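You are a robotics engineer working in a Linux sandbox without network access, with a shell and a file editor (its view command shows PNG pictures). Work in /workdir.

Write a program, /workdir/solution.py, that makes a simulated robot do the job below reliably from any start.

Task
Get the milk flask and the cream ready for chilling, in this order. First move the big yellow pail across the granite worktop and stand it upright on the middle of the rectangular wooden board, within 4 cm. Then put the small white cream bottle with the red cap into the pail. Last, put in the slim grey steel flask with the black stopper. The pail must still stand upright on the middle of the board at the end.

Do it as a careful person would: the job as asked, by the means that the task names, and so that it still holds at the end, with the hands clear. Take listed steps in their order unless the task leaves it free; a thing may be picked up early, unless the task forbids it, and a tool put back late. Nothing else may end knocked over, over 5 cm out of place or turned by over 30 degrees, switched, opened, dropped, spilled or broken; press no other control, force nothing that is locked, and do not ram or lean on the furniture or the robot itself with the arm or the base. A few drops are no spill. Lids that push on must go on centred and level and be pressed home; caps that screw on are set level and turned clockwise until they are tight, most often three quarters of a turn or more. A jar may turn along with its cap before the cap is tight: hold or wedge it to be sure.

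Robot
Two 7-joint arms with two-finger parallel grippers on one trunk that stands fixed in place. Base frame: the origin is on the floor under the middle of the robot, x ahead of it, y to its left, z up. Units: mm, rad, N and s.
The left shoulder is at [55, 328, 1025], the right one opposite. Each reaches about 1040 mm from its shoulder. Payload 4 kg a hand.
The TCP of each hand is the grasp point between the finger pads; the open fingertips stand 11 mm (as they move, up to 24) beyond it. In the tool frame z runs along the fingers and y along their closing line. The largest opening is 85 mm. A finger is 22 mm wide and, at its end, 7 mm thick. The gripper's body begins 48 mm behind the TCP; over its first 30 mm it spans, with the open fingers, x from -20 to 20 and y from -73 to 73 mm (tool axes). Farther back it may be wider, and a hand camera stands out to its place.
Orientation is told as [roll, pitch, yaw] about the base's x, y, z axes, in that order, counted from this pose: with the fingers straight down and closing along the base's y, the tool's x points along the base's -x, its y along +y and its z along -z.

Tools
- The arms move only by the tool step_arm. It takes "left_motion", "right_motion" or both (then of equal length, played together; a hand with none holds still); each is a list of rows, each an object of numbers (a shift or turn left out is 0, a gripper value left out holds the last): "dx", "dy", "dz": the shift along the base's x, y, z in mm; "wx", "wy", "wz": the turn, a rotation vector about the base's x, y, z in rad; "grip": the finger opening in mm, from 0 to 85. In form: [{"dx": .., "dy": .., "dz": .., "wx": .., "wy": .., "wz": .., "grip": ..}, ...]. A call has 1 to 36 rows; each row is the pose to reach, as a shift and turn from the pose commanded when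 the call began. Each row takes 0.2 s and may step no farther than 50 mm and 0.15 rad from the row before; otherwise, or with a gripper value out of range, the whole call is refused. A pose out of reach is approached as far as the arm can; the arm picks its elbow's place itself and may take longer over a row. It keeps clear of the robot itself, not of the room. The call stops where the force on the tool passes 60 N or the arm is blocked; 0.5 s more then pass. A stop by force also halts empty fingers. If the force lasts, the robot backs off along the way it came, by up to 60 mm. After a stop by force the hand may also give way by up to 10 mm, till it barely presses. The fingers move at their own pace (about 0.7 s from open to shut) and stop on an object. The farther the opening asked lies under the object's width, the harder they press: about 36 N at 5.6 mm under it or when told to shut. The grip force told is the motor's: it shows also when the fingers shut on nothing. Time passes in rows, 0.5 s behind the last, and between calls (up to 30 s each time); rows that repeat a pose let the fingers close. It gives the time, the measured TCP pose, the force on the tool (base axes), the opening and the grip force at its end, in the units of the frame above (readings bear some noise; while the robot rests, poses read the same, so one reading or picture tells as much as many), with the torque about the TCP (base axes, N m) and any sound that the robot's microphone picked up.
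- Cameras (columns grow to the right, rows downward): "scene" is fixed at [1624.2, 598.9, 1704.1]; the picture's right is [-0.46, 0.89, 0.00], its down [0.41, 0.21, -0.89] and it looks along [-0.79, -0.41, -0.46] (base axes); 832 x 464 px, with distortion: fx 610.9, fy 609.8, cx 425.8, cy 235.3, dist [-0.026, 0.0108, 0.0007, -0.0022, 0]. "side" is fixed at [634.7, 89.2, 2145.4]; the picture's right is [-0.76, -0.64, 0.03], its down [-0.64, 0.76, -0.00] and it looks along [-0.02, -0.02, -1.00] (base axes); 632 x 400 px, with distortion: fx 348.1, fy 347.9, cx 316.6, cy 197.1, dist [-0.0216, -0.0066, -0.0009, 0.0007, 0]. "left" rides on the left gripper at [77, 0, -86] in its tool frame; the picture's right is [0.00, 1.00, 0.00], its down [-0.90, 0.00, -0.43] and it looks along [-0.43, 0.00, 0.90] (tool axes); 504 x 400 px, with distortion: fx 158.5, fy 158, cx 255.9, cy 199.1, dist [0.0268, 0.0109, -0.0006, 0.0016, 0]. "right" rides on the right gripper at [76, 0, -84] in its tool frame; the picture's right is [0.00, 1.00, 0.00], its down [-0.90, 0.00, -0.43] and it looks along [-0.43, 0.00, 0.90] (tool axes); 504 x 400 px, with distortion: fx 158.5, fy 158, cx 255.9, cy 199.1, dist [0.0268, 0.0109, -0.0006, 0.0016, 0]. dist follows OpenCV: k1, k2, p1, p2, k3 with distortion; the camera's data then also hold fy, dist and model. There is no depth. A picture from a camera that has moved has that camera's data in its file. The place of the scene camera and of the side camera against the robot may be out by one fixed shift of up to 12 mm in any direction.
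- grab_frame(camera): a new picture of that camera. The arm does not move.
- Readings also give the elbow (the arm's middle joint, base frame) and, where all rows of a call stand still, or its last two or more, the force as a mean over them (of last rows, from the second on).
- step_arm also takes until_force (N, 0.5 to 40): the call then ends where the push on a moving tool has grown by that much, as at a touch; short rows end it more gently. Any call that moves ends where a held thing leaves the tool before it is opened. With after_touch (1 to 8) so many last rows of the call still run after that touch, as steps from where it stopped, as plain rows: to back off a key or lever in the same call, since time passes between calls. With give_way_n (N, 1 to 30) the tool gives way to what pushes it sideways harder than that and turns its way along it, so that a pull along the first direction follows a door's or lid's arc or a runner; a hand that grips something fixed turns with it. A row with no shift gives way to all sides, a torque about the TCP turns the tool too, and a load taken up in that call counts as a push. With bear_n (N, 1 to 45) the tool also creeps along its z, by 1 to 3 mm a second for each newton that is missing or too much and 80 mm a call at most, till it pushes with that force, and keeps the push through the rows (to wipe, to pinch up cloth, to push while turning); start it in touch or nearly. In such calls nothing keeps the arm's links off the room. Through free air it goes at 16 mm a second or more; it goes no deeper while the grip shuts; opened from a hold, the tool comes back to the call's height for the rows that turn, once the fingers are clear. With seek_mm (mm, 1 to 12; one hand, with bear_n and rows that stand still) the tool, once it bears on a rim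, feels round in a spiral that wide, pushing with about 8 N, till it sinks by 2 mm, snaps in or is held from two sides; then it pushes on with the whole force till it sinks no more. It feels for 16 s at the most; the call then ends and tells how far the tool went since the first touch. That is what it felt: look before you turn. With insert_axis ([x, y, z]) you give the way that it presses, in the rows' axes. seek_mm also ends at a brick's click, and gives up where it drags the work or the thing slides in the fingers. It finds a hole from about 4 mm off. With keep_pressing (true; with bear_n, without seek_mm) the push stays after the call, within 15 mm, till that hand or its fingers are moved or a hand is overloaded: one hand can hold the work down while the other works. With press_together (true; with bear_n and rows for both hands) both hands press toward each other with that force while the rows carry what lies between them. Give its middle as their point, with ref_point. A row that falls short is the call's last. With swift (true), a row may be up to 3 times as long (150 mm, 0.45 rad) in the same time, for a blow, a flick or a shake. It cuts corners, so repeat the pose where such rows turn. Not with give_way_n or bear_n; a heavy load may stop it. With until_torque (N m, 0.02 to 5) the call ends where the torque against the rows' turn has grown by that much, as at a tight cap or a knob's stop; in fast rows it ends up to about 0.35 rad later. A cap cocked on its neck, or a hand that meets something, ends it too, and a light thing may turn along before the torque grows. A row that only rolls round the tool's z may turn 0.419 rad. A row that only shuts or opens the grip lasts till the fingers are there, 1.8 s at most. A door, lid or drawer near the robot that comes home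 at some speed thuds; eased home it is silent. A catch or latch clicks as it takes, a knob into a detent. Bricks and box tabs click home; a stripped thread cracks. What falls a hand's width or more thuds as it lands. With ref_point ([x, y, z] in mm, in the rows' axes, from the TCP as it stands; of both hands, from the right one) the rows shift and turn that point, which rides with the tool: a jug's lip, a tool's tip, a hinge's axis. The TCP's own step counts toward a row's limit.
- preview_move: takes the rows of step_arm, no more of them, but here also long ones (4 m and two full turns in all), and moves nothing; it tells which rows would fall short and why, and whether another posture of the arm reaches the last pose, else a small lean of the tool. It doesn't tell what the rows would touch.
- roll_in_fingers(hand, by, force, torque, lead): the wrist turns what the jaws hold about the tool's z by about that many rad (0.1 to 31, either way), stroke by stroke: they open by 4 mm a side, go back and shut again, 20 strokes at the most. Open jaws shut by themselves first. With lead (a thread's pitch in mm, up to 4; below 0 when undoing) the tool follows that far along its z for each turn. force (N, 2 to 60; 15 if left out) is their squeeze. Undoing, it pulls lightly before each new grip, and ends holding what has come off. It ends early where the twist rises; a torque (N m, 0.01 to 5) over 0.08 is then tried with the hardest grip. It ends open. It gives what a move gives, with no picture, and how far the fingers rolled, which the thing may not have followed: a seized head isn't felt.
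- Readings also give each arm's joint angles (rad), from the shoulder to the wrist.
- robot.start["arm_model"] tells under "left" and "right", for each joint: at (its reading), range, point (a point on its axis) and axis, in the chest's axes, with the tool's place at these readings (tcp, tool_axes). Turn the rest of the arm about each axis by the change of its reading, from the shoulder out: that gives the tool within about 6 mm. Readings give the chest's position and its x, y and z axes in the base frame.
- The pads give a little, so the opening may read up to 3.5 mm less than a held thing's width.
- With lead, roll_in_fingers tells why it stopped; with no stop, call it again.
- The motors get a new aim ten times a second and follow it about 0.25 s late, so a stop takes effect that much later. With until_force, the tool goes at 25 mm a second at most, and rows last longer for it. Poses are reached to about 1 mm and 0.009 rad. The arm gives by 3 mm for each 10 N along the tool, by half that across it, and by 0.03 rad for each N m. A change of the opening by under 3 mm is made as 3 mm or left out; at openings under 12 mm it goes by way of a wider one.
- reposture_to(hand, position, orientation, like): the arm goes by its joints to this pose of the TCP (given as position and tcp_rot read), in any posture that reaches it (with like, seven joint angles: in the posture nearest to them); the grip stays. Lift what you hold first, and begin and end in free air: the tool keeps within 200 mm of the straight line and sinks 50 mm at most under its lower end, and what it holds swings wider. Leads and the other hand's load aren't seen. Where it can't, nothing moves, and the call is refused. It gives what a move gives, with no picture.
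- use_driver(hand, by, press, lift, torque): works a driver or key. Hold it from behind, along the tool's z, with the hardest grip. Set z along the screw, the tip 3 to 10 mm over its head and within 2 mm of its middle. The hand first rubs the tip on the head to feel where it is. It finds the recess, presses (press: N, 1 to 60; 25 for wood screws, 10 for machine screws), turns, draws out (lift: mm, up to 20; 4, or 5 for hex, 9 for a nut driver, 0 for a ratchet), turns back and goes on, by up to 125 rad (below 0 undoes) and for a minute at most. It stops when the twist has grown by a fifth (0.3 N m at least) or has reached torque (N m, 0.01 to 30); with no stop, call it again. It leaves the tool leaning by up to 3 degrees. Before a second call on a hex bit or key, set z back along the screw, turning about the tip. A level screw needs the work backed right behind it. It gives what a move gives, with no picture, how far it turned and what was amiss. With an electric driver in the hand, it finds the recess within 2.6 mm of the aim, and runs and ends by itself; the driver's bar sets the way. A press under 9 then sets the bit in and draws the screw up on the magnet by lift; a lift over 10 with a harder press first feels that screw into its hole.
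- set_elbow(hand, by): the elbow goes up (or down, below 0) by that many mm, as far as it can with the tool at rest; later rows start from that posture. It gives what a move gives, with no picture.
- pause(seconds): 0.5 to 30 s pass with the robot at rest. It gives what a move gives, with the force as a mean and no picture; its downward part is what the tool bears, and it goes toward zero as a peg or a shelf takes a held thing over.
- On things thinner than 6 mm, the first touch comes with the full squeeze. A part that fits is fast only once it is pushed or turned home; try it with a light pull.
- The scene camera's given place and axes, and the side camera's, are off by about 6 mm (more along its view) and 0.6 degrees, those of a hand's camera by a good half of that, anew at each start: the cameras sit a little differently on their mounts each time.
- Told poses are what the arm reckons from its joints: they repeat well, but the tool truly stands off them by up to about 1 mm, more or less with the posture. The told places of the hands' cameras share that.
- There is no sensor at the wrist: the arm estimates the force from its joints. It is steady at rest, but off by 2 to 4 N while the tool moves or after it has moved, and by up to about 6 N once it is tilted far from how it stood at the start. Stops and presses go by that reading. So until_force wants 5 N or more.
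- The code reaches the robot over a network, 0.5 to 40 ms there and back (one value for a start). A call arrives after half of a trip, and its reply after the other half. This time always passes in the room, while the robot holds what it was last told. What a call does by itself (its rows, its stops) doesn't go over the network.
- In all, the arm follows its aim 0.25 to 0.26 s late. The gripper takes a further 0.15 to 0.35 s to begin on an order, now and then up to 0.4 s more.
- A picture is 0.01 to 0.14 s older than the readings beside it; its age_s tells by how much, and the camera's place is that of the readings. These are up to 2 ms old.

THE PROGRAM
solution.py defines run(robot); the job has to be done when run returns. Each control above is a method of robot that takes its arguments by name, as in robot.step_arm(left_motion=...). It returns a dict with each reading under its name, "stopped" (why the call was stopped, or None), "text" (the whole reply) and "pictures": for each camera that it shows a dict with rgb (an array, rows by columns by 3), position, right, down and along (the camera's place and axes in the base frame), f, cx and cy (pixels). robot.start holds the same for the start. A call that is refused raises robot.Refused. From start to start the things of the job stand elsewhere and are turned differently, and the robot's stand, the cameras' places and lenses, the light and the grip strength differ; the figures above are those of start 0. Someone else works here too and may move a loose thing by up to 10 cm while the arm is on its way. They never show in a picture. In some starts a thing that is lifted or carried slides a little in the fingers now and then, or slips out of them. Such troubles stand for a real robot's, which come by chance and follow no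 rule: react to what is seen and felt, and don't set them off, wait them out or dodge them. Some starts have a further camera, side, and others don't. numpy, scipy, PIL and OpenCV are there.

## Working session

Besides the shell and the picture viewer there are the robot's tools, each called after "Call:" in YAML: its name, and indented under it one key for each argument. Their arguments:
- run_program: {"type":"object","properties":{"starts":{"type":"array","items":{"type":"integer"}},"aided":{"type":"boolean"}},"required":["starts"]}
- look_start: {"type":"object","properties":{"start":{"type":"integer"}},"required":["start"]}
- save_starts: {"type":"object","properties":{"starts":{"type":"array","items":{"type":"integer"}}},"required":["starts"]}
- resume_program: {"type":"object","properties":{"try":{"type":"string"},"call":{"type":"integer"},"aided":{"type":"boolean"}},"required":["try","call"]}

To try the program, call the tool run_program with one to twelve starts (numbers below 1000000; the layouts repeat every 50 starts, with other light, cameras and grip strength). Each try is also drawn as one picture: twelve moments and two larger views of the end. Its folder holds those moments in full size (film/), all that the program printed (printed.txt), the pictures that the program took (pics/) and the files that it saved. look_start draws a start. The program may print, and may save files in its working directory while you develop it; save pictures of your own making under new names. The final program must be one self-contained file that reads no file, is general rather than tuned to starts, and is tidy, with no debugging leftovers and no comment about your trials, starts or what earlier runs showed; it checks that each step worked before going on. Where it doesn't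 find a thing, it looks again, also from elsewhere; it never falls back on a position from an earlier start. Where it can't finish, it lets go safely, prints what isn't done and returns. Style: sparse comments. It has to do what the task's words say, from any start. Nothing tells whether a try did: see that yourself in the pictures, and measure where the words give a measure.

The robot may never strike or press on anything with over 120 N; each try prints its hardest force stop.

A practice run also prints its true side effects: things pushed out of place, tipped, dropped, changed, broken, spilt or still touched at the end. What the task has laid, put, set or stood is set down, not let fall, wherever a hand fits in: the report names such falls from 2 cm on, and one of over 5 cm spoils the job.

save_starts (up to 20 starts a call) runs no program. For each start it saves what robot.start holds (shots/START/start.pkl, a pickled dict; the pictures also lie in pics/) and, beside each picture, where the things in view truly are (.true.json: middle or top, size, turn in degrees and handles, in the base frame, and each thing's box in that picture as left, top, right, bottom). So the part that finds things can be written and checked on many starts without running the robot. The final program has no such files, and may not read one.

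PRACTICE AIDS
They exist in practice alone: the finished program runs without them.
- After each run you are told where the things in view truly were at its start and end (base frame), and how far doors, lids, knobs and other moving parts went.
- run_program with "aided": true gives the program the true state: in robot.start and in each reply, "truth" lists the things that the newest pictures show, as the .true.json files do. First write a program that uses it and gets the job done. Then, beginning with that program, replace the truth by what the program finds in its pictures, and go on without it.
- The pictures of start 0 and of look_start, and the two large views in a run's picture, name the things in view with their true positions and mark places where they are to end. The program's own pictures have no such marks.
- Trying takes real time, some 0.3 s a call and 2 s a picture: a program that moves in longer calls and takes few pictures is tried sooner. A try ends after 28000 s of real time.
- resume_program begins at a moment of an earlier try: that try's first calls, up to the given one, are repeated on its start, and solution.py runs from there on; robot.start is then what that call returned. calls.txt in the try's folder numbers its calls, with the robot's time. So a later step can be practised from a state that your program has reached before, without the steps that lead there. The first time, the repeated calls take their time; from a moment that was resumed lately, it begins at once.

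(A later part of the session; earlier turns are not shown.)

```bash
cd /workdir && cat src/a_head.py src/c_plan.py
```

```text
"""Stand the yellow pail on the wooden board, then put the cream bottle and the steel flask into it.

Lengths are in mm. A pose is [x, y, z, heading, pitch, roll] of the TCP: pitch counts down from
level, and at roll 0 the fingers close sideways with the hand camera on top.
"""
import contextlib
import copy
import functools
import itertools
import math
from dataclasses import dataclass, replace

import cv2
import numpy as np
from scipy import ndimage
from scipy.optimize import least_squares
from scipy.spatial import KDTree
from scipy.spatial.transform import Rotation, Slerp

WORKTOP = 900.0
BOARD_SIZE = (300.0, 200.0)
BOARD_TOP = WORKTOP + 16.0
PAIL_HEIGHT, PAIL_FLOOR = 265.0, 4.0
PAIL_FOOT, PAIL_RIM = 101.0, 133.0
PAIL_TAPER = 0.11

HANDS = ("left", "right")
WRIST, UPPER_ARM, FOREARM = 309.5, 421.0, 314.0
REACH = 729.0
UP = np.array([0.0, 0.0, 1.0])
TOOL_DOWN = np.diag([-1.0, 1.0, -1.0])


@dataclass(frozen=True)
class Bottle:
    name: str
    cap_colour: str
    radius: float
    shoulder: float
    cap_radius: float
    cap_foot: float
    height: float
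    grip_height: float
    grip_lead: float  # how far beyond the TCP the cap is held
    opening: float


CREAM = Bottle("cream bottle", "red", 31.0, 128.0, 17.0, 155.0, 171.0, 164.0, 10.0, 64.0)
FLASK = Bottle("steel flask", "black", 37.0, 200.0, 34.0, 216.0, 238.0, 226.0, 2.0, 85.0)


class Trouble(Exception):
    """A step did not work; it may be tried again after a fresh look."""


def direction(angle):
    angle = np.asarray(angle, float)
    return np.stack([np.cos(angle), np.sin(angle), np.zeros_like(angle)], -1)


def bearing(vector):
    return np.arctan2(vector[..., 1], vector[..., 0])


def span(a, b):
    """Distance seen from above."""
    return np.linalg.norm(np.asarray(a)[..., :2] - np.asarray(b)[..., :2], axis=-1)


def wrap(angle):
    return (angle + math.pi) % (2 * math.pi) - math.pi


def at_height(point, z):
    return np.array([point[0], point[1], z], float)


def axes_of(poses):
    heading, pitch, roll = (np.asarray(poses)[..., i, None] for i in (3, 4, 5))
    ahead = direction(heading[..., 0])
    z = ahead * np.cos(pitch) - UP * np.sin(pitch)
    x = ahead * np.sin(pitch) + UP * np.cos(pitch)
    y = np.cross(z, x)
    return np.stack([x * np.cos(roll) + y * np.sin(roll), y * np.cos(roll) - x * np.sin(roll), z], -1)


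def pose_of(position, axes):
    pose = np.array([*position, bearing(axes[:, 2]), -math.asin(np.clip(axes[2, 2], -1, 1)), 0.0])
    pose[5] = math.atan2(axes[:, 0] @ axes_of(pose)[:, 1], axes[:, 0] @ axes_of(pose)[:, 0])
    return pose


def shifted(pose, shift):
    return np.asarray(pose) + np.concatenate([shift, np.zeros(3)])


def polyline(corners, step=12.0):
    """Points along straight legs; angles (all but the first three numbers) count 200 mm a radian."""
    corners = np.array(corners, float)
    corners[:, 3:] = np.unwrap(corners[:, 3:], axis=0)
    points = [corners[:1]]
    for a, b in zip(corners, corners[1:]):
        length = np.linalg.norm((b - a)[:3]) + 200 * np.linalg.norm((b - a)[3:])
        points.append(np.linspace(a, b, math.ceil(length / step) + 1)[1:])
    return np.concatenate(points)
# ---------------------------------------------------------------- clearance and reach

def hand_spheres(opening):
    """Rows of x, y, z (tool axes) and radius that cover the hand."""
    half, tip = opening / 2, 24 - 13 * (opening / 85) ** 2
    balls = [(0, 0, z, 39) for z in range(-130, -260, -18)] + [(0, 0, -285, 48), (0, 0, -315, 54), (78, 0, -100, 20)]
    for side in (-1, 1):
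        knuckle = 52 + opening / 20
        balls += [(-46, 8 * side, z, 13) for z in (-92, -110)]
        balls += [(0, 18 * side, z, 21) for z in (-68, -92)]
        balls += [(57, 28 * side, -152, 19), (0, knuckle * side, -76, 16), (0, (half + 16) * side, tip - 50, 16),
                  (0, (half + 16 + knuckle) / 2 * side, tip / 2 - 63, 16)]
        balls += [(x, (half + 4) * side, tip - back, 6) for x in (-6, 6) for back in (5, 18, 31)]
    return np.array(balls, float)


def wrist_of(poses):
    return poses[..., :3] - WRIST * axes_of(poses)[..., 2]


def forearm_slope(shoulder, poses):
    """How steeply the forearm rises toward the wrist when the elbow is up."""
    wrist = wrist_of(poses) - shoulder
    reach = np.linalg.norm(wrist, axis=-1)
    fold = np.arccos(np.clip((FOREARM ** 2 + reach ** 2 - UPPER_ARM ** 2) / (2 * FOREARM * reach), -1, 1))
    return np.arcsin(wrist[..., 2] / reach) - fold


def arm_spheres(shoulder, poses, opening, elbow=None):
    """Centres and radii of spheres that cover the arm."""
    balls, wrist = hand_spheres(opening), wrist_of(poses)
    if elbow is None:
        slope = forearm_slope(shoulder, poses)[..., None]
        elbow = wrist - FOREARM * (direction(bearing(wrist - shoulder)) * np.cos(slope) + UP * np.sin(slope))
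    parts = np.linspace(0.2, 1, 5)[:, None]
    links = [a[..., None, :] + parts * (b - a)[..., None, :] for a, b in ((wrist, elbow), (elbow, shoulder))]
    hand = poses[..., None, :3] + balls[:, :3] @ np.swapaxes(axes_of(poses), -1, -2)
    return np.concatenate([hand, *links], -2), np.concatenate([balls[:, 3], np.full(10, 54.0)])


def gap_to_pail(points, pail):
    """Distance from the pail's wall, inside or outside."""
    r, z = span(points, pail) - PAIL_FOOT, points[..., 2] - pail[2]
    lean, rise = PAIL_RIM - 3 - PAIL_FOOT, PAIL_HEIGHT - 4
    along = np.clip((r * lean + z * rise) / (lean ** 2 + rise ** 2), 0, 1)
    return np.minimum(np.hypot(r - along * lean, z - along * rise) - 2, np.hypot(r - lean - 3, z - rise) - 5)


def gap_to_hood(points):
    """Distance from the space ahead and to the right in which the cooker hood hangs."""
    return np.max([685 - points @ direction(-math.pi / 4), points[..., 1] + 280, 1555 - points[..., 2]], axis=0)


def gap_to_bottle(points, bottle, foot):
    r, z = span(points, foot), points[..., 2] - foot[2]
    gaps = []
    for radius, top in ((bottle.radius, bottle.shoulder + 10), (bottle.cap_radius, bottle.height)):
        out, up = r - radius, z - top
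        gaps.append(np.hypot(np.maximum(out, 0), np.maximum(up, 0)) + np.minimum(np.maximum(out, up), 0))
    return np.minimum(*gaps)


@dataclass
class Scene:
    """The feet of the pail and of the bottles that have to be kept clear of."""
    pail: np.ndarray
    bottles: dict

    def without(self, bottle):
        return Scene(self.pail, {b: foot for b, foot in self.bottles.items() if b != bottle})

    def after(self, carry):
        return Scene(self.pail, {**self.bottles, carry.bottle: carry.goal})

    def in_pail(self, place):
        return span(place, self.pail) < PAIL_FOOT

    def gap(self, points):
        gaps = [gap_to_bottle(points, bottle, foot) for bottle, foot in self.bottles.items()]
        if self.pail is not None:
            gaps.append(gap_to_pail(points, self.pail))
        return np.min(gaps + [np.full(points.shape[:-1], 999.0)], axis=0)

    def arm_gap(self, shoulder, poses, opening, floor=BOARD_TOP):
        centres, radii = arm_spheres(shoulder, poses, opening)
        return (np.min([self.gap(centres), gap_to_hood(centres), centres[..., 2] - floor], axis=0) - radii).min(-1)

    def load_gap(self, shoulder, poses, feet, bottle):
        """Clearance of an arm and the bottle that hangs in its hand, the foot at the given places."""
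        axis = poses[..., :3] + bottle.grip_lead * axes_of(poses)[..., 2] - feet
        axis = axis / np.linalg.norm(axis, axis=-1, keepdims=True)
        across = direction(poses[..., 3] + math.pi / 2)
        turns = np.linspace(0, 2 * math.pi, 16, endpoint=False)[:, None]
        edge = feet[..., None, :] + bottle.radius * (
            np.cos(turns) * across[..., None, :] + np.sin(turns) * np.cross(axis, across)[..., None, :])
        core = feet[..., None, :] + np.linspace(bottle.radius, bottle.shoulder, 7)[:, None] * axis[..., None, :]
        return np.min([self.arm_gap(shoulder, poses, 2 * bottle.cap_radius), self.gap(edge).min(-1),
                       self.gap(core).min(-1) - bottle.radius], axis=0)


def spare_reach(shoulder, poses):
    return REACH - np.linalg.norm(wrist_of(poses) - shoulder, axis=-1)


def cramp(shoulder, poses):
    """Above zero where the arm folds up so far that it may drop its elbow."""
    return np.maximum(spare_reach(shoulder, poses) - 290, 0)


def strain(shoulder, poses):
    """Above zero where the hand is nearly in line with the forearm, so that the wrist may flip."""
    return np.clip(0.25 - forearm_slope(shoulder, poses) - poses[..., 4], 0, 0.4)


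def holding(shoulder, bottle, feet, skew, pitch):
    """Poses for a bottle gripped at this pitch, swung out only as far as the reach demands.

    Returns the poses and the bottle's tilt; skew is the heading against the line from the shoulder.
    """
    away = feet - shoulder
    heading = bearing(away) + skew
    ahead = direction(heading)
    back = (WRIST + bottle.grip_lead) * np.cos(pitch)
    rise = (WRIST + bottle.grip_lead) * np.sin(pitch) + bottle.grip_height
    lever, out = np.hypot(back, rise), (away * ahead).sum(-1)
    cosine = ((away ** 2).sum(-1) + lever ** 2 - REACH ** 2) / (2 * lever * np.hypot(out, away[..., 2]))
    tilt = np.arctan2(rise, back) + np.arctan2(away[..., 2], out) - np.arccos(np.clip(cosine, -1, 1))
    tilt = np.maximum(tilt, 0) + (cosine > 1)
    cap = feet + bottle.grip_height * (UP * np.cos(tilt)[..., None] - ahead * np.sin(tilt)[..., None])
    poses = np.concatenate([cap, np.stack(np.broadcast_arrays(heading, pitch - tilt, 0.0), -1)], -1)
    poses[..., :3] -= bottle.grip_lead * axes_of(poses)[..., 2]
    return poses, tilt


def within_reach(shoulder, poses):
    """The poses with the hand levelled as far as it takes to reach them and to keep the wrist under the hood."""
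    poses = np.array(poses, float)
    for _ in range(90):
        poses[..., 4] -= 0.01 * ((spare_reach(shoulder, poses) < -0.5) | (gap_to_hood(wrist_of(poses)) < 80))
    return poses


def backed_off(poses, distance, steeper=0.2):
    """The poses drawn back from a grip, somewhat steeper than along the fingers."""
    slope = np.minimum(poses[..., 4, None] + steeper, math.pi / 2)
    way = UP * np.sin(slope) - direction(poses[..., 3]) * np.cos(slope)
    return poses + distance * np.concatenate([way, np.zeros_like(way)], -1)


# ---------------------------------------------------------------- planning

PITCHES = np.radians(np.arange(15.0, 78.0, 2.0))
PAIL_SPOTS = np.concatenate([radius * direction(np.radians(np.arange(0, 360, 12))) for radius in (30, 42, 49, 55)])
SAFE_GAP = 8.0
HOPELESS = -50.0
LIFT = 50.0


@dataclass
class Carry:
    """One move of a bottle: which arm grips it how, and where it is let go."""
    bottle: Bottle
    arm: "Arm"
    pitch: float
    goal: np.ndarray
    goal_skew: float
    merit: float
    grip_skew: float = 0.0


def worth(room):
    """What a gap is worth: no more beyond ample room, and much less when it gets tight."""
    return np.minimum(room, 18) - 3 * np.maximum(SAFE_GAP - room, 0)


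def grip_options(shoulder, bottle, foot, scene):
    """For each pitch the best skew at which to grip or stand a bottle here, and its merit."""
    skews = np.radians(np.arange(-48, 49, 8))
    poses, _ = holding(shoulder, bottle, foot, skews, PITCHES[:, None])
    _, tilt = holding(shoulder, bottle, foot + 2 * direction(bearing(foot - shoulder)), skews, PITCHES[:, None])
    scene = scene.without(bottle)
    room = np.min([scene.arm_gap(shoulder, backed_off(poses, back), bottle.opening) for back in (0, 30, 70, 130)], 0)
    merit = worth(room) + 8 - 4 * np.abs(skews) - 20 * strain(shoulder, poses) - 1000 * (tilt > 0)
    return skews[merit.argmax(1)], merit.max(1)


def stow_options(shoulder, bottle, scene):
    """For each pitch and spot in the pail the merit, skew and height at which to let a bottle go.

    The height is above zero only where the hand does not fit in deep enough to stand the bottle.
    """
    skews = np.radians([-12, -6, 0, 6, 12])
    scene = scene.without(bottle)
    feet = (scene.pail + PAIL_SPOTS + UP * PAIL_FLOOR)[None, :, None]
    best = np.full((3, len(PITCHES), len(PAIL_SPOTS)), -1000.0)
    if span(shoulder, scene.pail) > REACH + WRIST - 80:
        return best
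    _, swing = holding(shoulder, bottle, feet + UP * PAIL_HEIGHT, 0.0, PITCHES[:, None, None])
    unease = 4 * np.abs(skews) + 6 * np.abs(PITCHES - 0.7)[:, None, None] + 40 * np.maximum(swing - 0.35, 0)
    for height in (0, 6, 12, 18, 26, 34, 42):
        gaps = [scene.gap(feet + UP * 20) - bottle.radius + 4]
        for rise in (0, 50):
            poses, tilt = holding(shoulder, bottle, feet + UP * (height + rise), skews, PITCHES[:, None, None])
            gaps.append(scene.arm_gap(shoulder, poses, 2 * bottle.cap_radius + 14) - 1000 * tilt * (rise == 0))
        merit = worth(np.min(np.broadcast_arrays(*gaps), 0)) - unease - 0.8 * height
        option = np.stack(np.broadcast_arrays(merit.max(-1), skews[merit.argmax(-1)], height))
        best = np.where(option[0] > best[0], option, best)
        if best[0].max() > 20 - 0.8 * (height + 6):
            break
    return best


def stow_carries(arms, bottle, scene, follower):
    """For each arm and pitch the best Carry into the pail that leaves a spot for the bottle that follows."""
    left_over = np.full(len(PAIL_SPOTS), 18.0)
    if follower:
        merits = [stow_options(arm.shoulder, follower, scene.without(bottle))[0] for arm in arms]
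        apart = span(PAIL_SPOTS[:, None], PAIL_SPOTS[None]) - bottle.radius - follower.radius
        left_over = np.minimum(worth(apart), np.max(merits, axis=(0, 1))).max(1)
    carries = {}
    for arm in arms:
        merit, skew, height = stow_options(arm.shoulder, bottle, scene)
        merit = 0.8 * np.minimum(merit, left_over) + 0.1 * (merit + left_over)
        carries[arm] = [Carry(bottle, arm, PITCHES[k], scene.pail + PAIL_SPOTS[i] + UP * (PAIL_FLOOR + height[k, i]),
                              skew[k, i], merit[k, i]) for k, i in enumerate(merit.argmax(1))]
    return carries


def carry_route(carry, scene):
    """Poses that take a bottle from over its place to over its goal, and their merit."""
    bottle, shoulder, goal = carry.bottle, carry.arm.shoulder, carry.goal
    start, scene = scene.bottles[bottle] + UP * LIFT, scene.without(bottle)
    if scene.in_pail(goal):
        high = scene.pail[2] + PAIL_HEIGHT + 35
        toward = direction(bearing(scene.pail - start)) * max(span(start, scene.pail) - 230, 0)
        home, inward = direction(bearing(shoulder - start)), direction(bearing(shoulder - goal))
        routes = [[start, at_height(start + part * toward + pull * home, high), at_height(goal + short * inward, high),
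                   at_height(goal + short * inward / 2, high - 110), goal + UP * 15]
                  for part, pull, short in itertools.product((1, 0.5, 0), (0, 60, 120), (0, 30, 60))]
    else:
        across = np.cross(UP, direction(bearing(goal - start)))
        end, high = at_height(goal, start[2]), WORKTOP + FLASK.height + 30
        routes = [[start, (start + end) / 2 + swerve * across, end] for swerve in (0, 50, -50, 100, -100)]
        routes.append([start, at_height(start, high), at_height(goal, high), end])
    options = []
    for corners in routes:
        feet = polyline(corners, 10)
        done = np.concatenate([[0], np.cumsum(span(feet[1:], feet[:-1]))])
        skews = np.interp(done, [0, max(done[-1] - 120, done[-1] / 2)], [carry.grip_skew, carry.goal_skew])
        poses, tilt = holding(shoulder, bottle, feet, skews, carry.pitch)
        gaps = scene.load_gap(shoulder, poses, feet, bottle)
        merit = worth(gaps.min()) + 4 - 60 * max(tilt.max() - 0.33, 0)
        options.append((merit + 0.3 * np.minimum(gaps, 30).mean() - 30 * tilt.max() - 0.1 * len(feet), poses, merit))
    return max(options, key=lambda option: option[0])[1:]


def best_carry(carries, scene):
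    """The best of these carries, given by arm and pitch, once the grip and the way are taken into account."""
    options = []
    for arm, by_pitch in carries.items():
        bottle = by_pitch[0].bottle
        for carry, skew, merit in zip(by_pitch, *grip_options(arm.shoulder, bottle, scene.bottles[bottle], scene)):
            options.append(replace(carry, grip_skew=skew, merit=min(merit, carry.merit) + 0.01 * merit))
    options.sort(key=lambda option: -option.merit)
    best = None
    for carry in options[:3]:
        if best is None or carry.merit > max(best.merit + 1, HOPELESS):
            carry.merit = min(carry.merit, carry_route(carry, scene)[1])
            best = carry if best is None or carry.merit > best.merit else best
    return best


def worktop_carries(arms, bottle, spots, hopes, now, later):
    """Carries to spread-out spots of the worktop (x, y, z, free radius), the most hopeful first."""
    places, free = spots[:, :3], spots[:, 3] - bottle.radius
    for scene in (now, later):
        free = np.minimum(free, scene.without(bottle).gap(places + UP * 100) - bottle.radius - 30)
        free = np.minimum(free, span(places, scene.pail) - PAIL_RIM - bottle.radius - 30)
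    cost = 0.4 * np.maximum(25 - free, 0) + 0.04 * np.maximum(span(places, now.bottles[bottle]) - 400, 0)
    open_way = span(np.linspace(places, now.bottles[bottle], 8), now.pail).min(0) > PAIL_FOOT
    hopes = np.where((free > 6) & open_way, hopes - cost, -math.inf)
    for _ in range(10):
        if not (hopes > HOPELESS).any():
            return
        i = hopes.argmax()
        hopes[span(places, places[i]) < 40] = -math.inf
        carries = {arm: [Carry(bottle, arm, pitch, places[i], skew, merit - 6 * abs(pitch - 0.7))
                         for pitch, skew, merit in zip(PITCHES, *grip_options(arm.shoulder, bottle, places[i], now))]
                   for arm in arms}
        carry = best_carry(carries, now)
        if carry.merit > SAFE_GAP:
            yield carry, cost[i]


def plan_bottle(arms, bottle, follower, find_spots, now, later, slack):
    """The next Carry toward getting a bottle into the pail, with the pail as it is now and as it will stand.

    That is straight into the pail if it can be, else to a spot that the better arm reaches; if the
    follower is in the way of both, it is stood aside first.
    """
    stows = stow_carries(arms, bottle, later, follower)
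    good = min(max(carry.merit for carry in itertools.chain(*stows.values())) - 4, 10) - slack
    direct = best_carry(stows, later)
    if direct.merit >= good:
        return direct
    spots = find_spots()
    places = spots[:, :3]
    hopes = np.full(len(places), -math.inf)
    for carry in itertools.chain(*stows.values()):
        shoulder = carry.arm.shoulder
        _, tilt = holding(shoulder, bottle, places + 12 * direction(bearing(places - shoulder)), 0.0, carry.pitch)
        hopes = np.maximum(hopes, np.where(tilt == 0, carry.merit - 0.01 * span(places, shoulder), -math.inf))

    def best_way(now, later):
        best = best_carry(stows, later)
        for relay, cost in worktop_carries(arms, bottle, spots, hopes, now, later):
            relay.merit = min(relay.merit, best_carry(stows, later.after(relay)).merit) - cost - 2
            best = max(best, relay, key=lambda carry: carry.merit)
            if best.merit >= good + 1:
                break
        return best

    best = best_way(now, later)
    if best.merit < good - 2 and follower:
        nearest = np.min([span(places, arm.shoulder) for arm in arms], axis=0)
        aside = 0.1 * np.minimum(span(places, now.bottles[bottle]), 200) - 0.02 * nearest
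        for carry, cost in worktop_carries(arms, follower, spots, aside, now, later):
            carry.merit = min(carry.merit, best_way(now.after(carry), later.after(carry)).merit) - cost - 2
            best = max(best, carry, key=lambda carry: carry.merit)
            if best.merit >= good:
                break
    if best.merit < HOPELESS:
        raise Trouble(f"there is no way to get at the {bottle.name}")
    return best


BODY_LEAD = 7.0


def body_grips(points, heading, pitch, roll):
    poses = np.column_stack([points, heading, pitch, wrap(roll)])
    poses[:, :3] -= BODY_LEAD * axes_of(poses)[..., 2]
    return poses


def rescue_moves(shoulder, bottle, place, spots, scene, count=8000):
    """Grips on a lying bottle, poses at which to let go of it again, and their merits; all drawn at random.

    Where the grip allows it the bottle ends standing; else it is laid in the open with its cap toward the arm.
    """
    def across(points, cap, heading, pitch):
        roll = np.arctan2(np.sin(heading - cap), np.sin(pitch) * np.cos(heading - cap))
        return body_grips(points, heading, pitch, roll + math.pi * flipped)

    def room(poses, floor, steeper=0):
        merit, able = np.full(len(poses), -math.inf), spare_reach(shoulder, poses) > 3
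        gaps = [scene.arm_gap(shoulder, backed_off(poses[able], back, steeper), 85, floor) for back in (0, 50, 120)]
        merit[able] = worth(np.min(gaps, 0))
        return merit - cramp(shoulder, poses)

    draw = np.random.default_rng(0)
    skew, goal_skew = draw.uniform(-0.9, 0.9, (2, count))
    pitch, goal_pitch = draw.uniform(0.9, 1.55, (2, count))
    along, flipped = bottle.height * draw.uniform(-0.25, 0.13, (count, 1)), draw.random(count) < 0.3
    heading = bearing(place[:3] - shoulder) + skew
    upright_pitch = -np.arcsin(np.cos(pitch) * np.cos(heading - place[3]))
    grips = across(place[:3] + along * direction(place[3]), place[3], heading, pitch)
    merit = room(grips, place[2] - bottle.radius) - 1000 * (np.abs(upright_pitch) > 0.6)
    kept = draw.choice(np.flatnonzero(merit >= merit.max() - 10), count)
    grips, merit, along, flipped, upright_pitch = (a[kept] for a in (grips, merit, along, flipped, upright_pitch))

    spot = draw.choice(spots, count)
    site, toward = spot[:, :3], bearing(shoulder - spot[:, :3])
    heading = wrap(toward + math.pi + goal_skew)
    merit += 0.3 * np.minimum(spot[:, 3], 80) - 0.02 * span(site, place) - 0.02 * span(site, shoulder)
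    standing = body_grips(site + UP * (bottle.height / 2 + along), heading, upright_pitch, 0 * heading)
    stand = (room(standing, WORKTOP + 35, 0.8) + worth(scene.gap(site + UP * 100) / 3 - 15) + 20
             + 30 * np.minimum(upright_pitch, 0.4) - 1000 * (flipped | (upright_pitch < 0.15)))

    cosine = -np.sin(upright_pitch) / np.cos(goal_pitch)
    cap = heading + draw.choice([-1, 1], count) * np.arccos(np.clip(cosine, -1, 1))
    lying = across(site + UP * bottle.radius + along * direction(cap), cap, heading, goal_pitch)
    ends = site + 0.35 * bottle.height * np.array([[[-1]], [[1]]]) * direction(cap)
    lay = (room(lying, WORKTOP) + worth(scene.gap(ends + UP * 100).min(0) / 4 - 10) + 12 * np.cos(cap - toward)
           - KDTree(spots[:, :3]).query(ends)[0].max(0) - 2 * np.abs(lying[:, 5]) - 1000 * (np.abs(cosine) > 1))
    goals = np.where((stand > lay)[:, None], standing, lying)
    return grips, goals, merit + np.maximum(stand, lay) - 2 * np.abs(goals[:, 5] - grips[:, 5])


def plan_rescues(arms, bottle, place, spots, scene):
    """Pairs of an arm and its way from gripping a lying bottle to letting go of it, the best first."""
    core = place[:3] + (bottle.height / 2 - bottle.radius) * np.linspace(-1, 1, 5)[:, None] * direction(place[3])
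    options = []
    for arm in arms if len(spots) else ():
        grips, goals, merits = rescue_moves(arm.shoulder, bottle, place, spots, scene)
        for i, part in itertools.product(np.argsort(-merits)[:min(25, (merits > -30).sum())], (0, 0.5, 1)):
            grip, goal = grips[i], goals[i]
            over = at_height(goal, max(grip[2], goal[2]) + LIFT)
            lifted = shifted(grip, UP * (over[2] - grip[2]))
            corners = [grip, lifted, shifted(lifted, part * (over - lifted[:3])), [*over, *goal[3:]], goal]
            corners.insert(3, np.add(corners[2], corners[3]) / 2)  # so that the roll does not take a short cut
            way = within_reach(arm.shoulder, polyline(corners, 6))
            load = way[:, None, :3] + (core - grip[:3]) @ axes_of(grip) @ np.swapaxes(axes_of(way), 1, 2)
            gaps = np.array([scene.gap(load).min(1) - bottle.radius, scene.arm_gap(arm.shoulder, way, 70, WORKTOP)])
            options.append((merits[i] - 0.1 * np.maximum(SAFE_GAP - gaps, 0).sum(), arm, way))
    log('  rescue merits', np.round(sorted(o[0] for o in options)[::-1][:6]))
    return [option[1:] for option in sorted(options, key=lambda option: -option[0]) if option[0] > HOPELESS]


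@dataclass
class Haul:
    """One move of the pail: how and where its rim is pinched, and where that point of the rim ends."""
    arm: "Arm"
    pitch: float
    depth: float
    sag: float  # how far the hanging pail turns in the pads
    sense: int
    azimuth: float = 0.0
    goal_azimuth: float = 0.0

    def pose(self, foot, azimuth, hanging=False):
        """The hand at the rim; it leans against the sag to keep a hanging pail level."""
        out = direction(azimuth)
        along = self.sense * np.cross(UP, out)
        lean = PAIL_TAPER + self.sag * hanging
        wall = out * math.sin(lean) + UP * math.cos(lean)
        x = along * math.sin(self.pitch) + wall * math.cos(self.pitch)
        z = along * math.cos(self.pitch) - wall * math.sin(self.pitch)
        position = foot + out * (PAIL_RIM + 1) - 4 * along + UP * (PAIL_HEIGHT - self.depth)
        return pose_of(position, np.column_stack([x, np.cross(z, x), z]))


RIM_GRIPS = ((0.87, 18.0, 0.19), (0.79, 15.0, 0.21), (0.70, 11.0, 0.26))  # pitch, depth, sag
PAIL_LIFT = 60.0


def plan_haul(arms, foot, spout, goal, bottles):
    """Pinches the rim between the bail's lugs and the spout, as steeply as the reach allows."""
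    def comfort(haul, place, azimuth):
        shoulder = haul.arm.shoulder
        poses = np.array([haul.pose(place, azimuth), haul.pose(at_height(place, BOARD_TOP + 25), azimuth, True)])
        skew = np.abs(wrap(poses[0, 3] - bearing(place - shoulder)))
        spare = spare_reach(shoulder, poses).min()
        if spare < 0 or skew > 1.4 or Scene(None, bottles).arm_gap(shoulder, poses, 50).min() < 15:
            return -math.inf
        return -skew - max(20 - spare, 0) / 30 - 3 * strain(shoulder, poses).max()

    best = -math.inf, None
    for arm, grip, sense in itertools.product(arms, RIM_GRIPS, (1, -1)):
        haul = Haul(arm, *grip, sense)
        for offset in np.radians([68, 60, 50, 40, 30, -68, -60, -50, -40, -30]):
            azimuth = spout + offset
            merit = comfort(haul, foot, azimuth) - 2 * abs(abs(offset) - 0.94) + 8 * haul.pitch
            for turn in np.radians(np.arange(-120, 121, 10)):
                if merit - 0.5 * abs(turn) > best[0]:
                    total = merit - 0.5 * abs(turn) + comfort(haul, goal, azimuth + turn)
                    if total > best[0]:
                        best = total, replace(haul, azimuth=azimuth, goal_azimuth=azimuth + turn)
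    if best[1] is None:
        raise Trouble("no grip on the pail's rim is within reach")
    return best[1]
```

```bash
cd /workdir && cat src/d_arm.py src/e_job.py
```

```text
# ---------------------------------------------------------------- the arms

LOOKOUT_HEIGHT = WORKTOP + 430.0
TOUCH = 11.0
ROW_KEYS = ("dx", "dy", "dz", "wx", "wy", "wz")


class Arm:
    def __init__(self, robot, name, readings):
        self.robot, self.name, self.readings = robot, name, readings
        self.model = robot.start["arm_model"][name]
        self.shoulder = at_height(self.model["point"][0], self.model["point"][1][2]) + robot.start["chest position"]
        self.post = self.lookout(np.clip(bearing(self.reading("position") - self.shoulder), -0.7, 0.7), 420)
        self.trail = [self.pose]  # the poses passed since the fingers last moved

    def reading(self, key):
        return np.array(self.readings[f"{self.name}_{key}"], float)

    @property
    def axes(self):
        return Rotation.from_euler("xyz", self.reading("tcp_rot")).as_matrix() @ TOOL_DOWN

    @property
    def pose(self):
        return pose_of(self.reading("position"), self.axes)

    @property
    def opening(self):
        return float(self.reading("opening"))

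    @property
    def loaded(self):
        return self.opening > 3 and self.reading("grip_force") > 10

    def lookout(self, heading, distance):
        return np.array([*at_height(self.shoulder + distance * direction(heading), LOOKOUT_HEIGHT), heading, 0.75, 0.0])

    def off(self, pose):
        turn = Rotation.from_matrix(self.axes @ axes_of(pose).T).magnitude()
        return max(np.linalg.norm(self.reading("position") - pose[:3]), 150 * turn)

    def rows(self, places, attitudes):
        swings = (attitudes * Rotation.from_matrix(self.axes).inv()).as_rotvec()
        return [dict(zip(ROW_KEYS, row)) for row in np.hstack([places - self.reading("position"), swings]).tolist()]

    def can_follow(self, poses):
        poses = poses[np.linspace(0, len(poses) - 1, 36).astype(int)]
        rows = self.rows(poses[:, :3], Rotation.from_matrix(axes_of(poses)))
        with contextlib.suppress(self.robot.Refused):
            return "fall short" not in self.robot.preview_move(**{f"{self.name}_motion": rows})["text"]
        return False

    def send(self, rows, **options):
        reply = self.robot.step_arm(**{f"{self.name}_motion": rows}, **options)
        self.readings.update(reply)
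        return reply["stopped"]

    def grip(self, opening):
        self.send([{"grip": float(opening)}] * 2)
        self.trail = [self.pose]

    def follow(self, poses, speed, **options):
        """Runs along dense poses at this many mm a row, easing in and out; returns why it stopped, if it did."""
        places = np.vstack([self.reading("position"), poses[:, :3]])
        turns = Rotation.from_matrix(np.concatenate([[self.axes], axes_of(poses)]))
        steps = np.maximum(np.linalg.norm(np.diff(places, axis=0), axis=1),
                           300 * (turns[1:] * turns[:-1].inv()).magnitude())
        marks = np.concatenate([[0], np.cumsum(steps + 1e-6)])
        count = math.ceil(marks[-1] / speed) + 2
        pace = np.minimum(np.minimum(np.arange(1, count + 1), np.arange(count, 0, -1)) / 3, 1)
        times = np.minimum(np.cumsum(pace) / pace.sum() * marks[-1], marks[-1])
        targets = np.column_stack([np.interp(times, marks, column) for column in places.T])
        attitudes = Slerp(marks, turns)(times)
        for chunk in np.array_split(np.arange(count), math.ceil(count / 36)):
            try:
                stopped = self.send(self.rows(targets[chunk], attitudes[chunk]), **options)
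            except self.robot.Refused as refusal:
                stopped = str(refusal)
            if stopped:
                self.trail.extend(poses[:np.linalg.norm(poses[:, :3] - self.reading("position"), axis=1).argmin()])
                return stopped
        self.trail.extend(poses)
        return None

    def travel(self, poses, speed=35.0):
        loaded = self.loaded
        stopped = self.follow(poses, speed)
        if loaded and self.opening < 3:
            raise Trouble(f"the load slipped out of the {self.name} hand")
        if not stopped and self.off(poses[-1]) > 8:
            stopped = self.follow(poses[-1:], 5, until_force=TOUCH)
        if stopped or self.off(poses[-1]) > 12:
            raise Trouble(f"the {self.name} hand did not get there ({stopped or 'out of reach'})")

    def path(self, *corners):
        return within_reach(self.shoulder, polyline([self.pose, *corners], 6))

    def put_back(self):
        """Sets the load down where it was gripped: by the way that it came, or else from above."""
        trail = np.array(self.trail[::-1])
        if self.follow(trail, 14, until_force=TOUCH + 4) and self.off(trail[-1]) > 30:
            high = shifted(self.pose, 30 * UP)
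            self.follow(self.path(high, shifted(trail[-1], (high - trail[-1])[2] * UP)), 14)
            self.follow(self.path(trail[-1]), 14, until_force=TOUCH + 4)

    def unfold(self):
        """Rises, spins the camera to the front the way that the last joint allows, and takes its post.

        It yields at rest in well-spread attitudes, from which the hand camera can be calibrated.
        """
        yield
        start = np.array([*self.reading("position"), bearing(self.axes[:, 0]), math.pi / 2, 0.0])
        raised = np.array([*at_height(start, WORKTOP + PAIL_HEIGHT + 70), *start[3:]])
        self.travel(polyline([start, raised]))
        joint, way = self.reading("joint angles")[6], np.sign(self.model["axis"][6][2])
        spins = wrap(self.post[3] - start[3]) + 2 * math.pi * np.array([-1, 0, 1])
        spin = spins[np.abs(joint + way * spins).argmin()]
        for parts in ((0, 0.25, 0.5), (0.5, 0.75, 1)):
            self.travel(polyline([raised + [0, 0, 0, spin * part, 0, 0] for part in parts]), 40)
            yield
        self.travel(polyline([raised + [0, 0, 0, spin, 0, 0], self.post]), 40)
        self.square_up()
        for roll in (1.3, -1.3, 0):
            self.travel(self.path(self.post + [0, 0, 0, 0, 0, roll]), 40)
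            yield

    def square_up(self):
        """At its post, turns the shoulder joints to mid-range, where they have room to both sides."""
        joints = self.reading("joint angles")
        facing = float(self.post[3] * self.model["axis"][0][2])
        if max(abs(joints[0] - facing), abs(joints[2])) > 0.5:
            with contextlib.suppress(self.robot.Refused):
                self.readings.update(self.robot.reposture_to(
                    hand=self.name, position=self.reading("position").tolist(),
                    orientation=self.reading("tcp_rot").tolist(), like=[facing, -0.2, 0.0, 1.45, 0.0, 1.1, 0.0]))

    def flight(self, pose):
        """The way of the empty hand to a pose, over the top of things."""
        high = BOARD_TOP + PAIL_HEIGHT + 80
        return self.path(*[np.array([*at_height(p, max(p[2], high)), *p[3:]]) for p in (self.pose, pose)], pose)

    def fly(self, pose):
        self.travel(self.flight(pose), 40)

    def park(self):
        if self.off(self.post) > 20:
            self.fly(self.post)
            self.square_up()
# ---------------------------------------------------------------- the job

class Job:
    def __init__(self, robot):
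        self.robot = robot
        self.readings = dict(robot.start)
        self.arms = [Arm(robot, name, self.readings) for name in HANDS]
        self.eyes = Eyes(robot, self.arms)
        self.views = []
        self.board = self.pail = None
        self.feet = {}
        self.lying = {}
        self.stowed = set()
        self.fallen = False  # a bottle is in the pail but was not seen standing
        self.corrections = 0
        self.relays = {CREAM: 0, FLASK: 0}

    @property
    def scene(self):
        return Scene(self.pail, dict(self.feet))

    def nearest_arm(self, place):
        return min(self.arms, key=lambda arm: span(arm.shoulder, place))

    def pail_goal(self):
        """The board's middle, or a little short of it where the arm could not reach into the pail there."""
        shoulder = self.nearest_arm(self.board).shoulder
        short = np.interp(span(shoulder, self.board), [830, 870, 930], [0, 20, 29])
        return at_height(self.board, BOARD_TOP) - short * direction(bearing(self.board - shoulder))

    def pail_placed(self):
        shoulder = self.nearest_arm(self.board).shoulder
        too_far = span(shoulder, self.pail) > max(span(shoulder, self.pail_goal()), 845) + 10
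        fussy = self.corrections < 1 and not self.stowed
        return span(self.pail, self.board) < (35 if fussy else 38) and not (too_far and fussy)

    def look_at(self, arm, place, stand_off=170, sides=(0,)):
        """Adds views of a place, taken from above the things on the worktop."""
        distance = np.clip(span(place, arm.shoulder) - stand_off, 370, 680)
        for side in sides:
            arm.fly(arm.lookout(bearing(place - arm.shoulder) + side / distance, distance))
            self.views.append(self.eyes.view(arm.name))
        arm.park()

    def seek(self, name, finder, last_seen=None):
        """Tries the views at hand, then adds views from elsewhere until the finder is sure."""
        guess, sure = finder(self.views)
        places = [place for place in (last_seen, guess, self.board) if place is not None]
        looks = [(self.nearest_arm(place), place, side) for side in (0, -120, 120) for place in places]
        looks += [(arm, arm.post[:3], side) for side in (-200, 200) for arm in self.arms]
        while not sure:
            if not looks:
                raise Trouble(f"the {name} is nowhere to be seen standing")
            arm, place, side = looks.pop(0)
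            self.look_at(arm, place, sides=(side,))
            guess, sure = finder(self.views)
        return guess

    def locate(self, bottle, views):
        for within in (PAIL_FOOT, math.inf) if bottle in self.stowed else (math.inf,):
            foot, sure = find_bottle(views, bottle, self.board, self.pail, within)
            if sure:
                return foot, True
        if bottle in self.stowed and shows_in_pail(views, bottle, self.pail):
            self.fallen = True
            return self.feet[bottle], True
        if bottle in self.feet and len(views) > len(self.eyes.mounts):
            place, sure = find_lying(views, bottle, self.pail, self.feet[bottle])
            if sure:
                self.lying[bottle] = place
                return at_height(place, WORKTOP), True
        return foot, False

    def survey(self):
        self.views, self.lying, self.fallen = self.eyes.all_views(), {}, False
        pail = self.seek("pail", lambda views: find_pail(views, self.board), self.pail)
        for bottle in self.stowed:
            self.feet[bottle] = self.feet[bottle] + pail - self.pail
        self.pail = pail
        self.eyes.align(self.views, pail)
        self.board = self.seek("board", lambda views: find_board(views, pail, self.board), self.board)
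        if self.stowed:
            self.look_at(self.nearest_arm(pail), pail)
        for bottle in (CREAM, FLASK):
            self.feet[bottle] = self.seek(bottle.name, functools.partial(self.locate, bottle), self.feet.get(bottle))
        self.stowed = {bottle for bottle, foot in self.feet.items() if self.scene.in_pail(foot)}
        debug_survey(self)

    def find_spots(self, bottle):
        """Free places on the worktop near the board, no farther back than the board is."""
        place = (self.board + self.feet[bottle]) / 2
        for arm in self.arms:
            if span(arm.shoulder, place) < REACH + WRIST:
                self.look_at(arm, place, 320, (-90, 60))
        spots = free_spots(self.views, place, self.board)
        depth = np.min([span(np.vstack([spots[:, :3], self.board]), arm.shoulder) for arm in self.arms], axis=0)
        return spots[depth[:-1] < max(depth[-1], 800) + 40]

    def grip_pail(self, haul, foot, lean):
        """Returns the lowest place of the foot at which the pail can be held level."""
        arm = haul.arm
        arm.grip(50)
        for height in (130, 55, 0):
            above = height * (UP + PAIL_TAPER * direction(haul.azimuth))
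            pose = lean.tilted(haul.pose(foot + above, haul.azimuth))
            if height > 100:
                arm.fly(pose)
            else:
                arm.follow(arm.path(pose), 14, until_force=TOUCH)
            seen, merit = refine([lean.righted(self.eyes.view(arm.name))], pail_match, foot, (6, 6, 0))
            debug_track('bucket', seen, merit)
            if merit < 0.24 or span(seen, foot) > 13:
                raise Trouble("the pail has moved")
            if arm.pose[2] > pose[2] + 6:
                raise Trouble("the fingers did not get over the pail's rim")
            foot = foot + (seen - foot) * 0.4 * (height > 0)
        arm.grip(0)
        if not 3 < arm.opening < 18:
            raise Trouble("the fingers missed the pail's rim")
        return foot + UP * np.linalg.norm(lean.turn[2, :2]) * 2 * PAIL_FOOT

    def move_pail(self):
        self.corrections += span(self.pail, self.board) < 40
        self.look_at(self.nearest_arm(self.board), self.board, 230)
        self.board = self.seek("board", lambda views: find_board(views, self.pail, self.board), self.board)
        lean, foot = find_lean(self.views, self.pail, self.board)
        spout = self.seek("pail's spout", lambda views: find_spout([lean.righted(view) for view in views], foot), foot)
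        goal = self.pail_goal()
        outside = {bottle: foot for bottle, foot in self.feet.items() if bottle not in self.stowed}
        haul = plan_haul(self.arms, foot, bearing(spout - foot), goal, outside)
        log('haul', haul.arm.name, haul.pitch, haul.sense, np.degrees([haul.azimuth, haul.goal_azimuth]), goal, 'spout err', np.degrees(wrap(bearing(spout - self.pail) - np.radians(TRUTH['bucket']['yaw'] + 90))) if TRUTH else '')
        arm, foot = haul.arm, self.grip_pail(haul, foot, lean)
        lift = PAIL_LIFT / 2 if FLASK in self.stowed else PAIL_LIFT  # a full pail would hang too crooked
        hanging = [*at_height(foot, WORKTOP + lift), haul.azimuth]
        arm.travel(arm.path(*[haul.pose(place, haul.azimuth, True) for place in (foot + 14 * UP, hanging[:3])]), 10)
        for _ in range(3):
            goal = self.pail_goal()
            way = np.linspace(hanging, [*at_height(goal, hanging[2]), haul.goal_azimuth], 20)
            arm.travel(within_reach(arm.shoulder, [haul.pose(step[:3], step[3], True) for step in way]), 18)
            hanging = way[-1]
            board, sure = find_board(self.eyes.all_views(), hanging[:3], self.board)
            debug_note(arm, 'bucket', 'over')
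            if not sure or span(board, self.board) < 20:
                break
            self.board = board
        down = haul.pose(goal, haul.goal_azimuth)
        arm.travel(arm.path(haul.pose(goal + 16 * UP, haul.goal_azimuth, True), shifted(down, 8 * UP)), 8)
        arm.follow(arm.path(shifted(down, -9 * UP)), 3, until_force=TOUCH)
        log('  down', arm.pose[:3] - down[:3])
        arm.grip(44)
        clear = shifted(down, 25 * UP)
        arm.travel(arm.path(clear, backed_off(clear, 70)), 15)
        arm.park()

    def pick(self, carry):
        arm, bottle = carry.arm, carry.bottle
        foot, match = self.feet[bottle], functools.partial(cap_match, bottle=bottle, pail=self.pail)
        arm.grip(bottle.opening)
        for back in (150, 90, 45, 0):
            pose = backed_off(holding(arm.shoulder, bottle, foot, carry.grip_skew, carry.pitch)[0], back)
            if back > 100:
                arm.fly(pose)
            else:
                arm.travel(arm.path(pose), 15)
            seen, merit = refine([self.eyes.view(arm.name)], match, foot, (5, 5, 0))
            debug_track(bottle.name, seen, merit)
            if merit < 0.3 or span(seen, foot) > (18 if back else 9):
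                raise Trouble(f"the {bottle.name} has moved")
            foot = seen if back else foot
        self.feet[bottle] = foot
        arm.grip(0)
        if abs(arm.opening - 2 * bottle.cap_radius + 1) > 6:
            raise Trouble(f"the fingers missed the {bottle.name}")
        feet = polyline([foot, foot + UP * LIFT], 5)
        arm.travel(holding(arm.shoulder, bottle, feet, carry.grip_skew, carry.pitch)[0], 12)

    def carry(self, carry):
        arm, bottle, into_pail = carry.arm, carry.bottle, self.scene.in_pail(carry.goal)
        log('carry', bottle.name, arm.name, 'pitch %.0f skews %.0f %.0f' % tuple(np.degrees([carry.pitch, carry.grip_skew, carry.goal_skew])), carry.goal, 'merit %.0f' % carry.merit, 'STOW' if into_pail else 'RELAY')
        self.pick(carry)
        poses, _ = carry_route(carry, self.scene)
        top = len(poses) - 1 - np.argmax(poses[::-1, 2] > poses[:, 2].max() - 8)
        try:
            arm.travel(poses[:top + 1], 22)
        except Trouble:
            if into_pail and span(arm.pose, self.pail) < PAIL_RIM:
                self.feet[bottle] = carry.goal  # it may have dropped in; the next survey tells
                self.stowed.add(bottle)
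            raise
        if into_pail:
            seen, merit = refine(self.eyes.all_views(), pail_match, self.pail, (6, 6, 0))
            debug_track('bucket', seen, merit); debug_note(arm, bottle.name, 'over')
            if merit < 0.24 or span(seen, self.pail) > 14:
                raise Trouble("the pail has moved")
        end = holding(arm.shoulder, bottle, carry.goal + UP * np.array([[15], [-4]]), carry.goal_skew, carry.pitch)[0]
        if not arm.follow(np.vstack([poses[top:], end[:1]]), 14, until_force=TOUCH):
            arm.follow(end[1:], 3, until_force=TOUCH)
        log('  down', self.readings['stopped'], arm.pose[:3] - end[1, :3])
        hover = carry.goal[2] - ground(carry.goal, self.board, self.pail)
        leeway = 2.4 * CREAM.radius if self.fallen and into_pail else np.clip(50 - hover, 8, 30)
        if arm.loaded and arm.off(end[1]) > leeway:
            raise Trouble(f"the {bottle.name} met something on its way down")
        arm.grip(min(2 * bottle.cap_radius + 18, 85))
        self.feet[bottle] = carry.goal
        if into_pail:
            self.stowed.add(bottle)
        else:
            self.relays[bottle] += 1
        self.withdraw(arm)

    def rescue(self, bottle, place):
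        """Stands up a bottle that has fallen over, or first lays it where that can be done."""
        spots, match = self.find_spots(bottle), functools.partial(lying_match, bottle=bottle, pail=self.pail)
        for arm, way in plan_rescues(self.arms, bottle, place, spots, self.scene.without(bottle)):
            ready = backed_off(way[0], 100, 0)
            if arm.can_follow(np.vstack([arm.flight(ready), way])):
                break
            log('    preview refused', way[0], way[-1])
        else:
            raise Trouble(f"there is no way to pick up the fallen {bottle.name}")
        log('rescue', arm.name, place, 'grip', way[0, :3], np.degrees(way[0, 3:]), 'goal', way[-1, :3], np.degrees(way[-1, 3:]))
        arm.grip(85)
        arm.fly(shifted(ready, 160 * UP))
        if arm.follow(arm.path(ready), 14, until_force=TOUCH):
            raise Trouble(f"something is in the way to the {bottle.name}")
        seen, merit = refine([self.eyes.view(arm.name)], match, place, (5, 5, 0, 0.05))
        debug_track(bottle.name, place[:3], merit); debug_track(bottle.name, seen[:3], merit); log('    angles', np.degrees([place[3], seen[3]]), TRUTH and TRUTH[bottle.name]['yaw'])
        if merit < 0.3 or span(seen, place) > 14:
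            raise Trouble(f"the {bottle.name} has moved")
        way[:, :3] += np.linspace(seen - place, 0, len(way))[:, :3]
        arm.follow(arm.path(way[0]), 12, until_force=TOUCH)
        if arm.off(way[0]) > 10:
            raise Trouble(f"the fingers did not get round the {bottle.name}")
        arm.grip(0)
        if abs(arm.opening - 2 * bottle.radius + 1) > 6:
            raise Trouble(f"the fingers missed the {bottle.name}")
        arm.travel(way[:-5], 15)
        debug_note(arm, bottle.name, 'over')
        arm.follow(arm.path(shifted(way[-1], -12 * UP)), 4, until_force=TOUCH)
        log('  down', self.readings['stopped'], arm.pose[:3] - way[-1, :3], arm.reading('joint angles'))
        arm.grip(85)
        self.feet[bottle] = at_height(way[-1], WORKTOP)
        arm.follow(arm.path(backed_off(arm.pose, 30, 0)), 12)
        self.withdraw(arm)

    def withdraw(self, arm):
        """Draws the opened hand back by the way that leaves the most room."""
        ways = [arm.path(backed_off(arm.pose, 150, steeper)) for steeper in (0.2, 0.5, 0.8)]
        room = [np.mean(worth(self.scene.arm_gap(arm.shoulder, way, arm.opening)) - 0.1 * cramp(arm.shoulder, way))
                for way in ways]
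        arm.travel(ways[np.argmax(room - np.array([0, 0.2, 0.4]))], 18)
        arm.park()

    def plan(self, bottle, later):
        follower = FLASK if bottle == CREAM and FLASK not in self.stowed else None
        return plan_bottle(self.arms, bottle, follower, lambda: self.find_spots(bottle), self.scene, later,
                           6 * self.relays[bottle])

    def early_carry(self):
        """The Carry, if any, that fetches a bottle from where the pail is about to block the way to it."""
        goal = self.pail_goal()
        for bottle, foot in self.feet.items():
            if span(foot, goal) < 300 and bottle not in self.stowed and not self.relays[bottle]:
                later = Scene(goal + 10 * direction(bearing(foot - goal)), dict(self.feet))
                carry = self.plan(bottle, later)
                if not later.in_pail(carry.goal):
                    return carry
        return None

    def next_step(self):
        """Looks, and does the first thing that is still to do; true once all is done."""
        self.survey()
        if self.lying:
            self.rescue(*self.lying.popitem())
            return False
        if not self.pail_placed():
            carry = self.early_carry()
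            if carry:
                self.carry(carry)
            else:
                self.move_pail()
            return False
        for bottle in (CREAM, FLASK):
            if bottle not in self.stowed:
                self.carry(self.plan(bottle, self.scene))
                return False
        return True

    def recover(self):
        """Puts back what a hand still holds, lets go and withdraws."""
        for arm in self.arms:
            if arm.off(arm.post) > 20:
                self.readings.update(self.robot.pause(seconds=1.0))
                if arm.loaded:
                    arm.put_back()
                arm.grip(np.clip(arm.opening + 20, 44, 85))
                with contextlib.suppress(Trouble):
                    self.withdraw(arm)
                with contextlib.suppress(Trouble):
                    arm.park()

    def undone(self):
        placed = self.board is not None and span(self.pail, self.board) < 40
        return ["the pail is not on the middle of the board"] * (not placed) + [
            f"the {bottle.name} is not in the pail" for bottle in (CREAM, FLASK) if bottle not in self.stowed]

    def run(self):
        for arm in self.arms:
            try:
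                self.eyes.mounts[arm.name] = mounting_error([self.eyes.view(arm.name) for _ in arm.unfold()])
            except Trouble as trouble:
                print(f"Going on with the {arm.name} camera as told: {trouble}.")
        failures = 0
        for _ in range(30):
            try:
                if self.next_step():
                    print("Done: the pail stands on the board with the cream and the flask in it.")
                    return
                failures = 0
            except (Trouble, self.robot.Refused) as trouble:
                print(f"Looking again: {trouble}.")
                log("TROUBLE", trouble, self.readings['t'])
                failures += 1
                self.recover()
                if failures > 7 or debug_hopeless([trouble]):
                    break
        print("Not done:", "; ".join(self.undone() or ["the result could not be checked"]) + ".")


def run(robot):
    Job(debug_robot(robot)).run()
```

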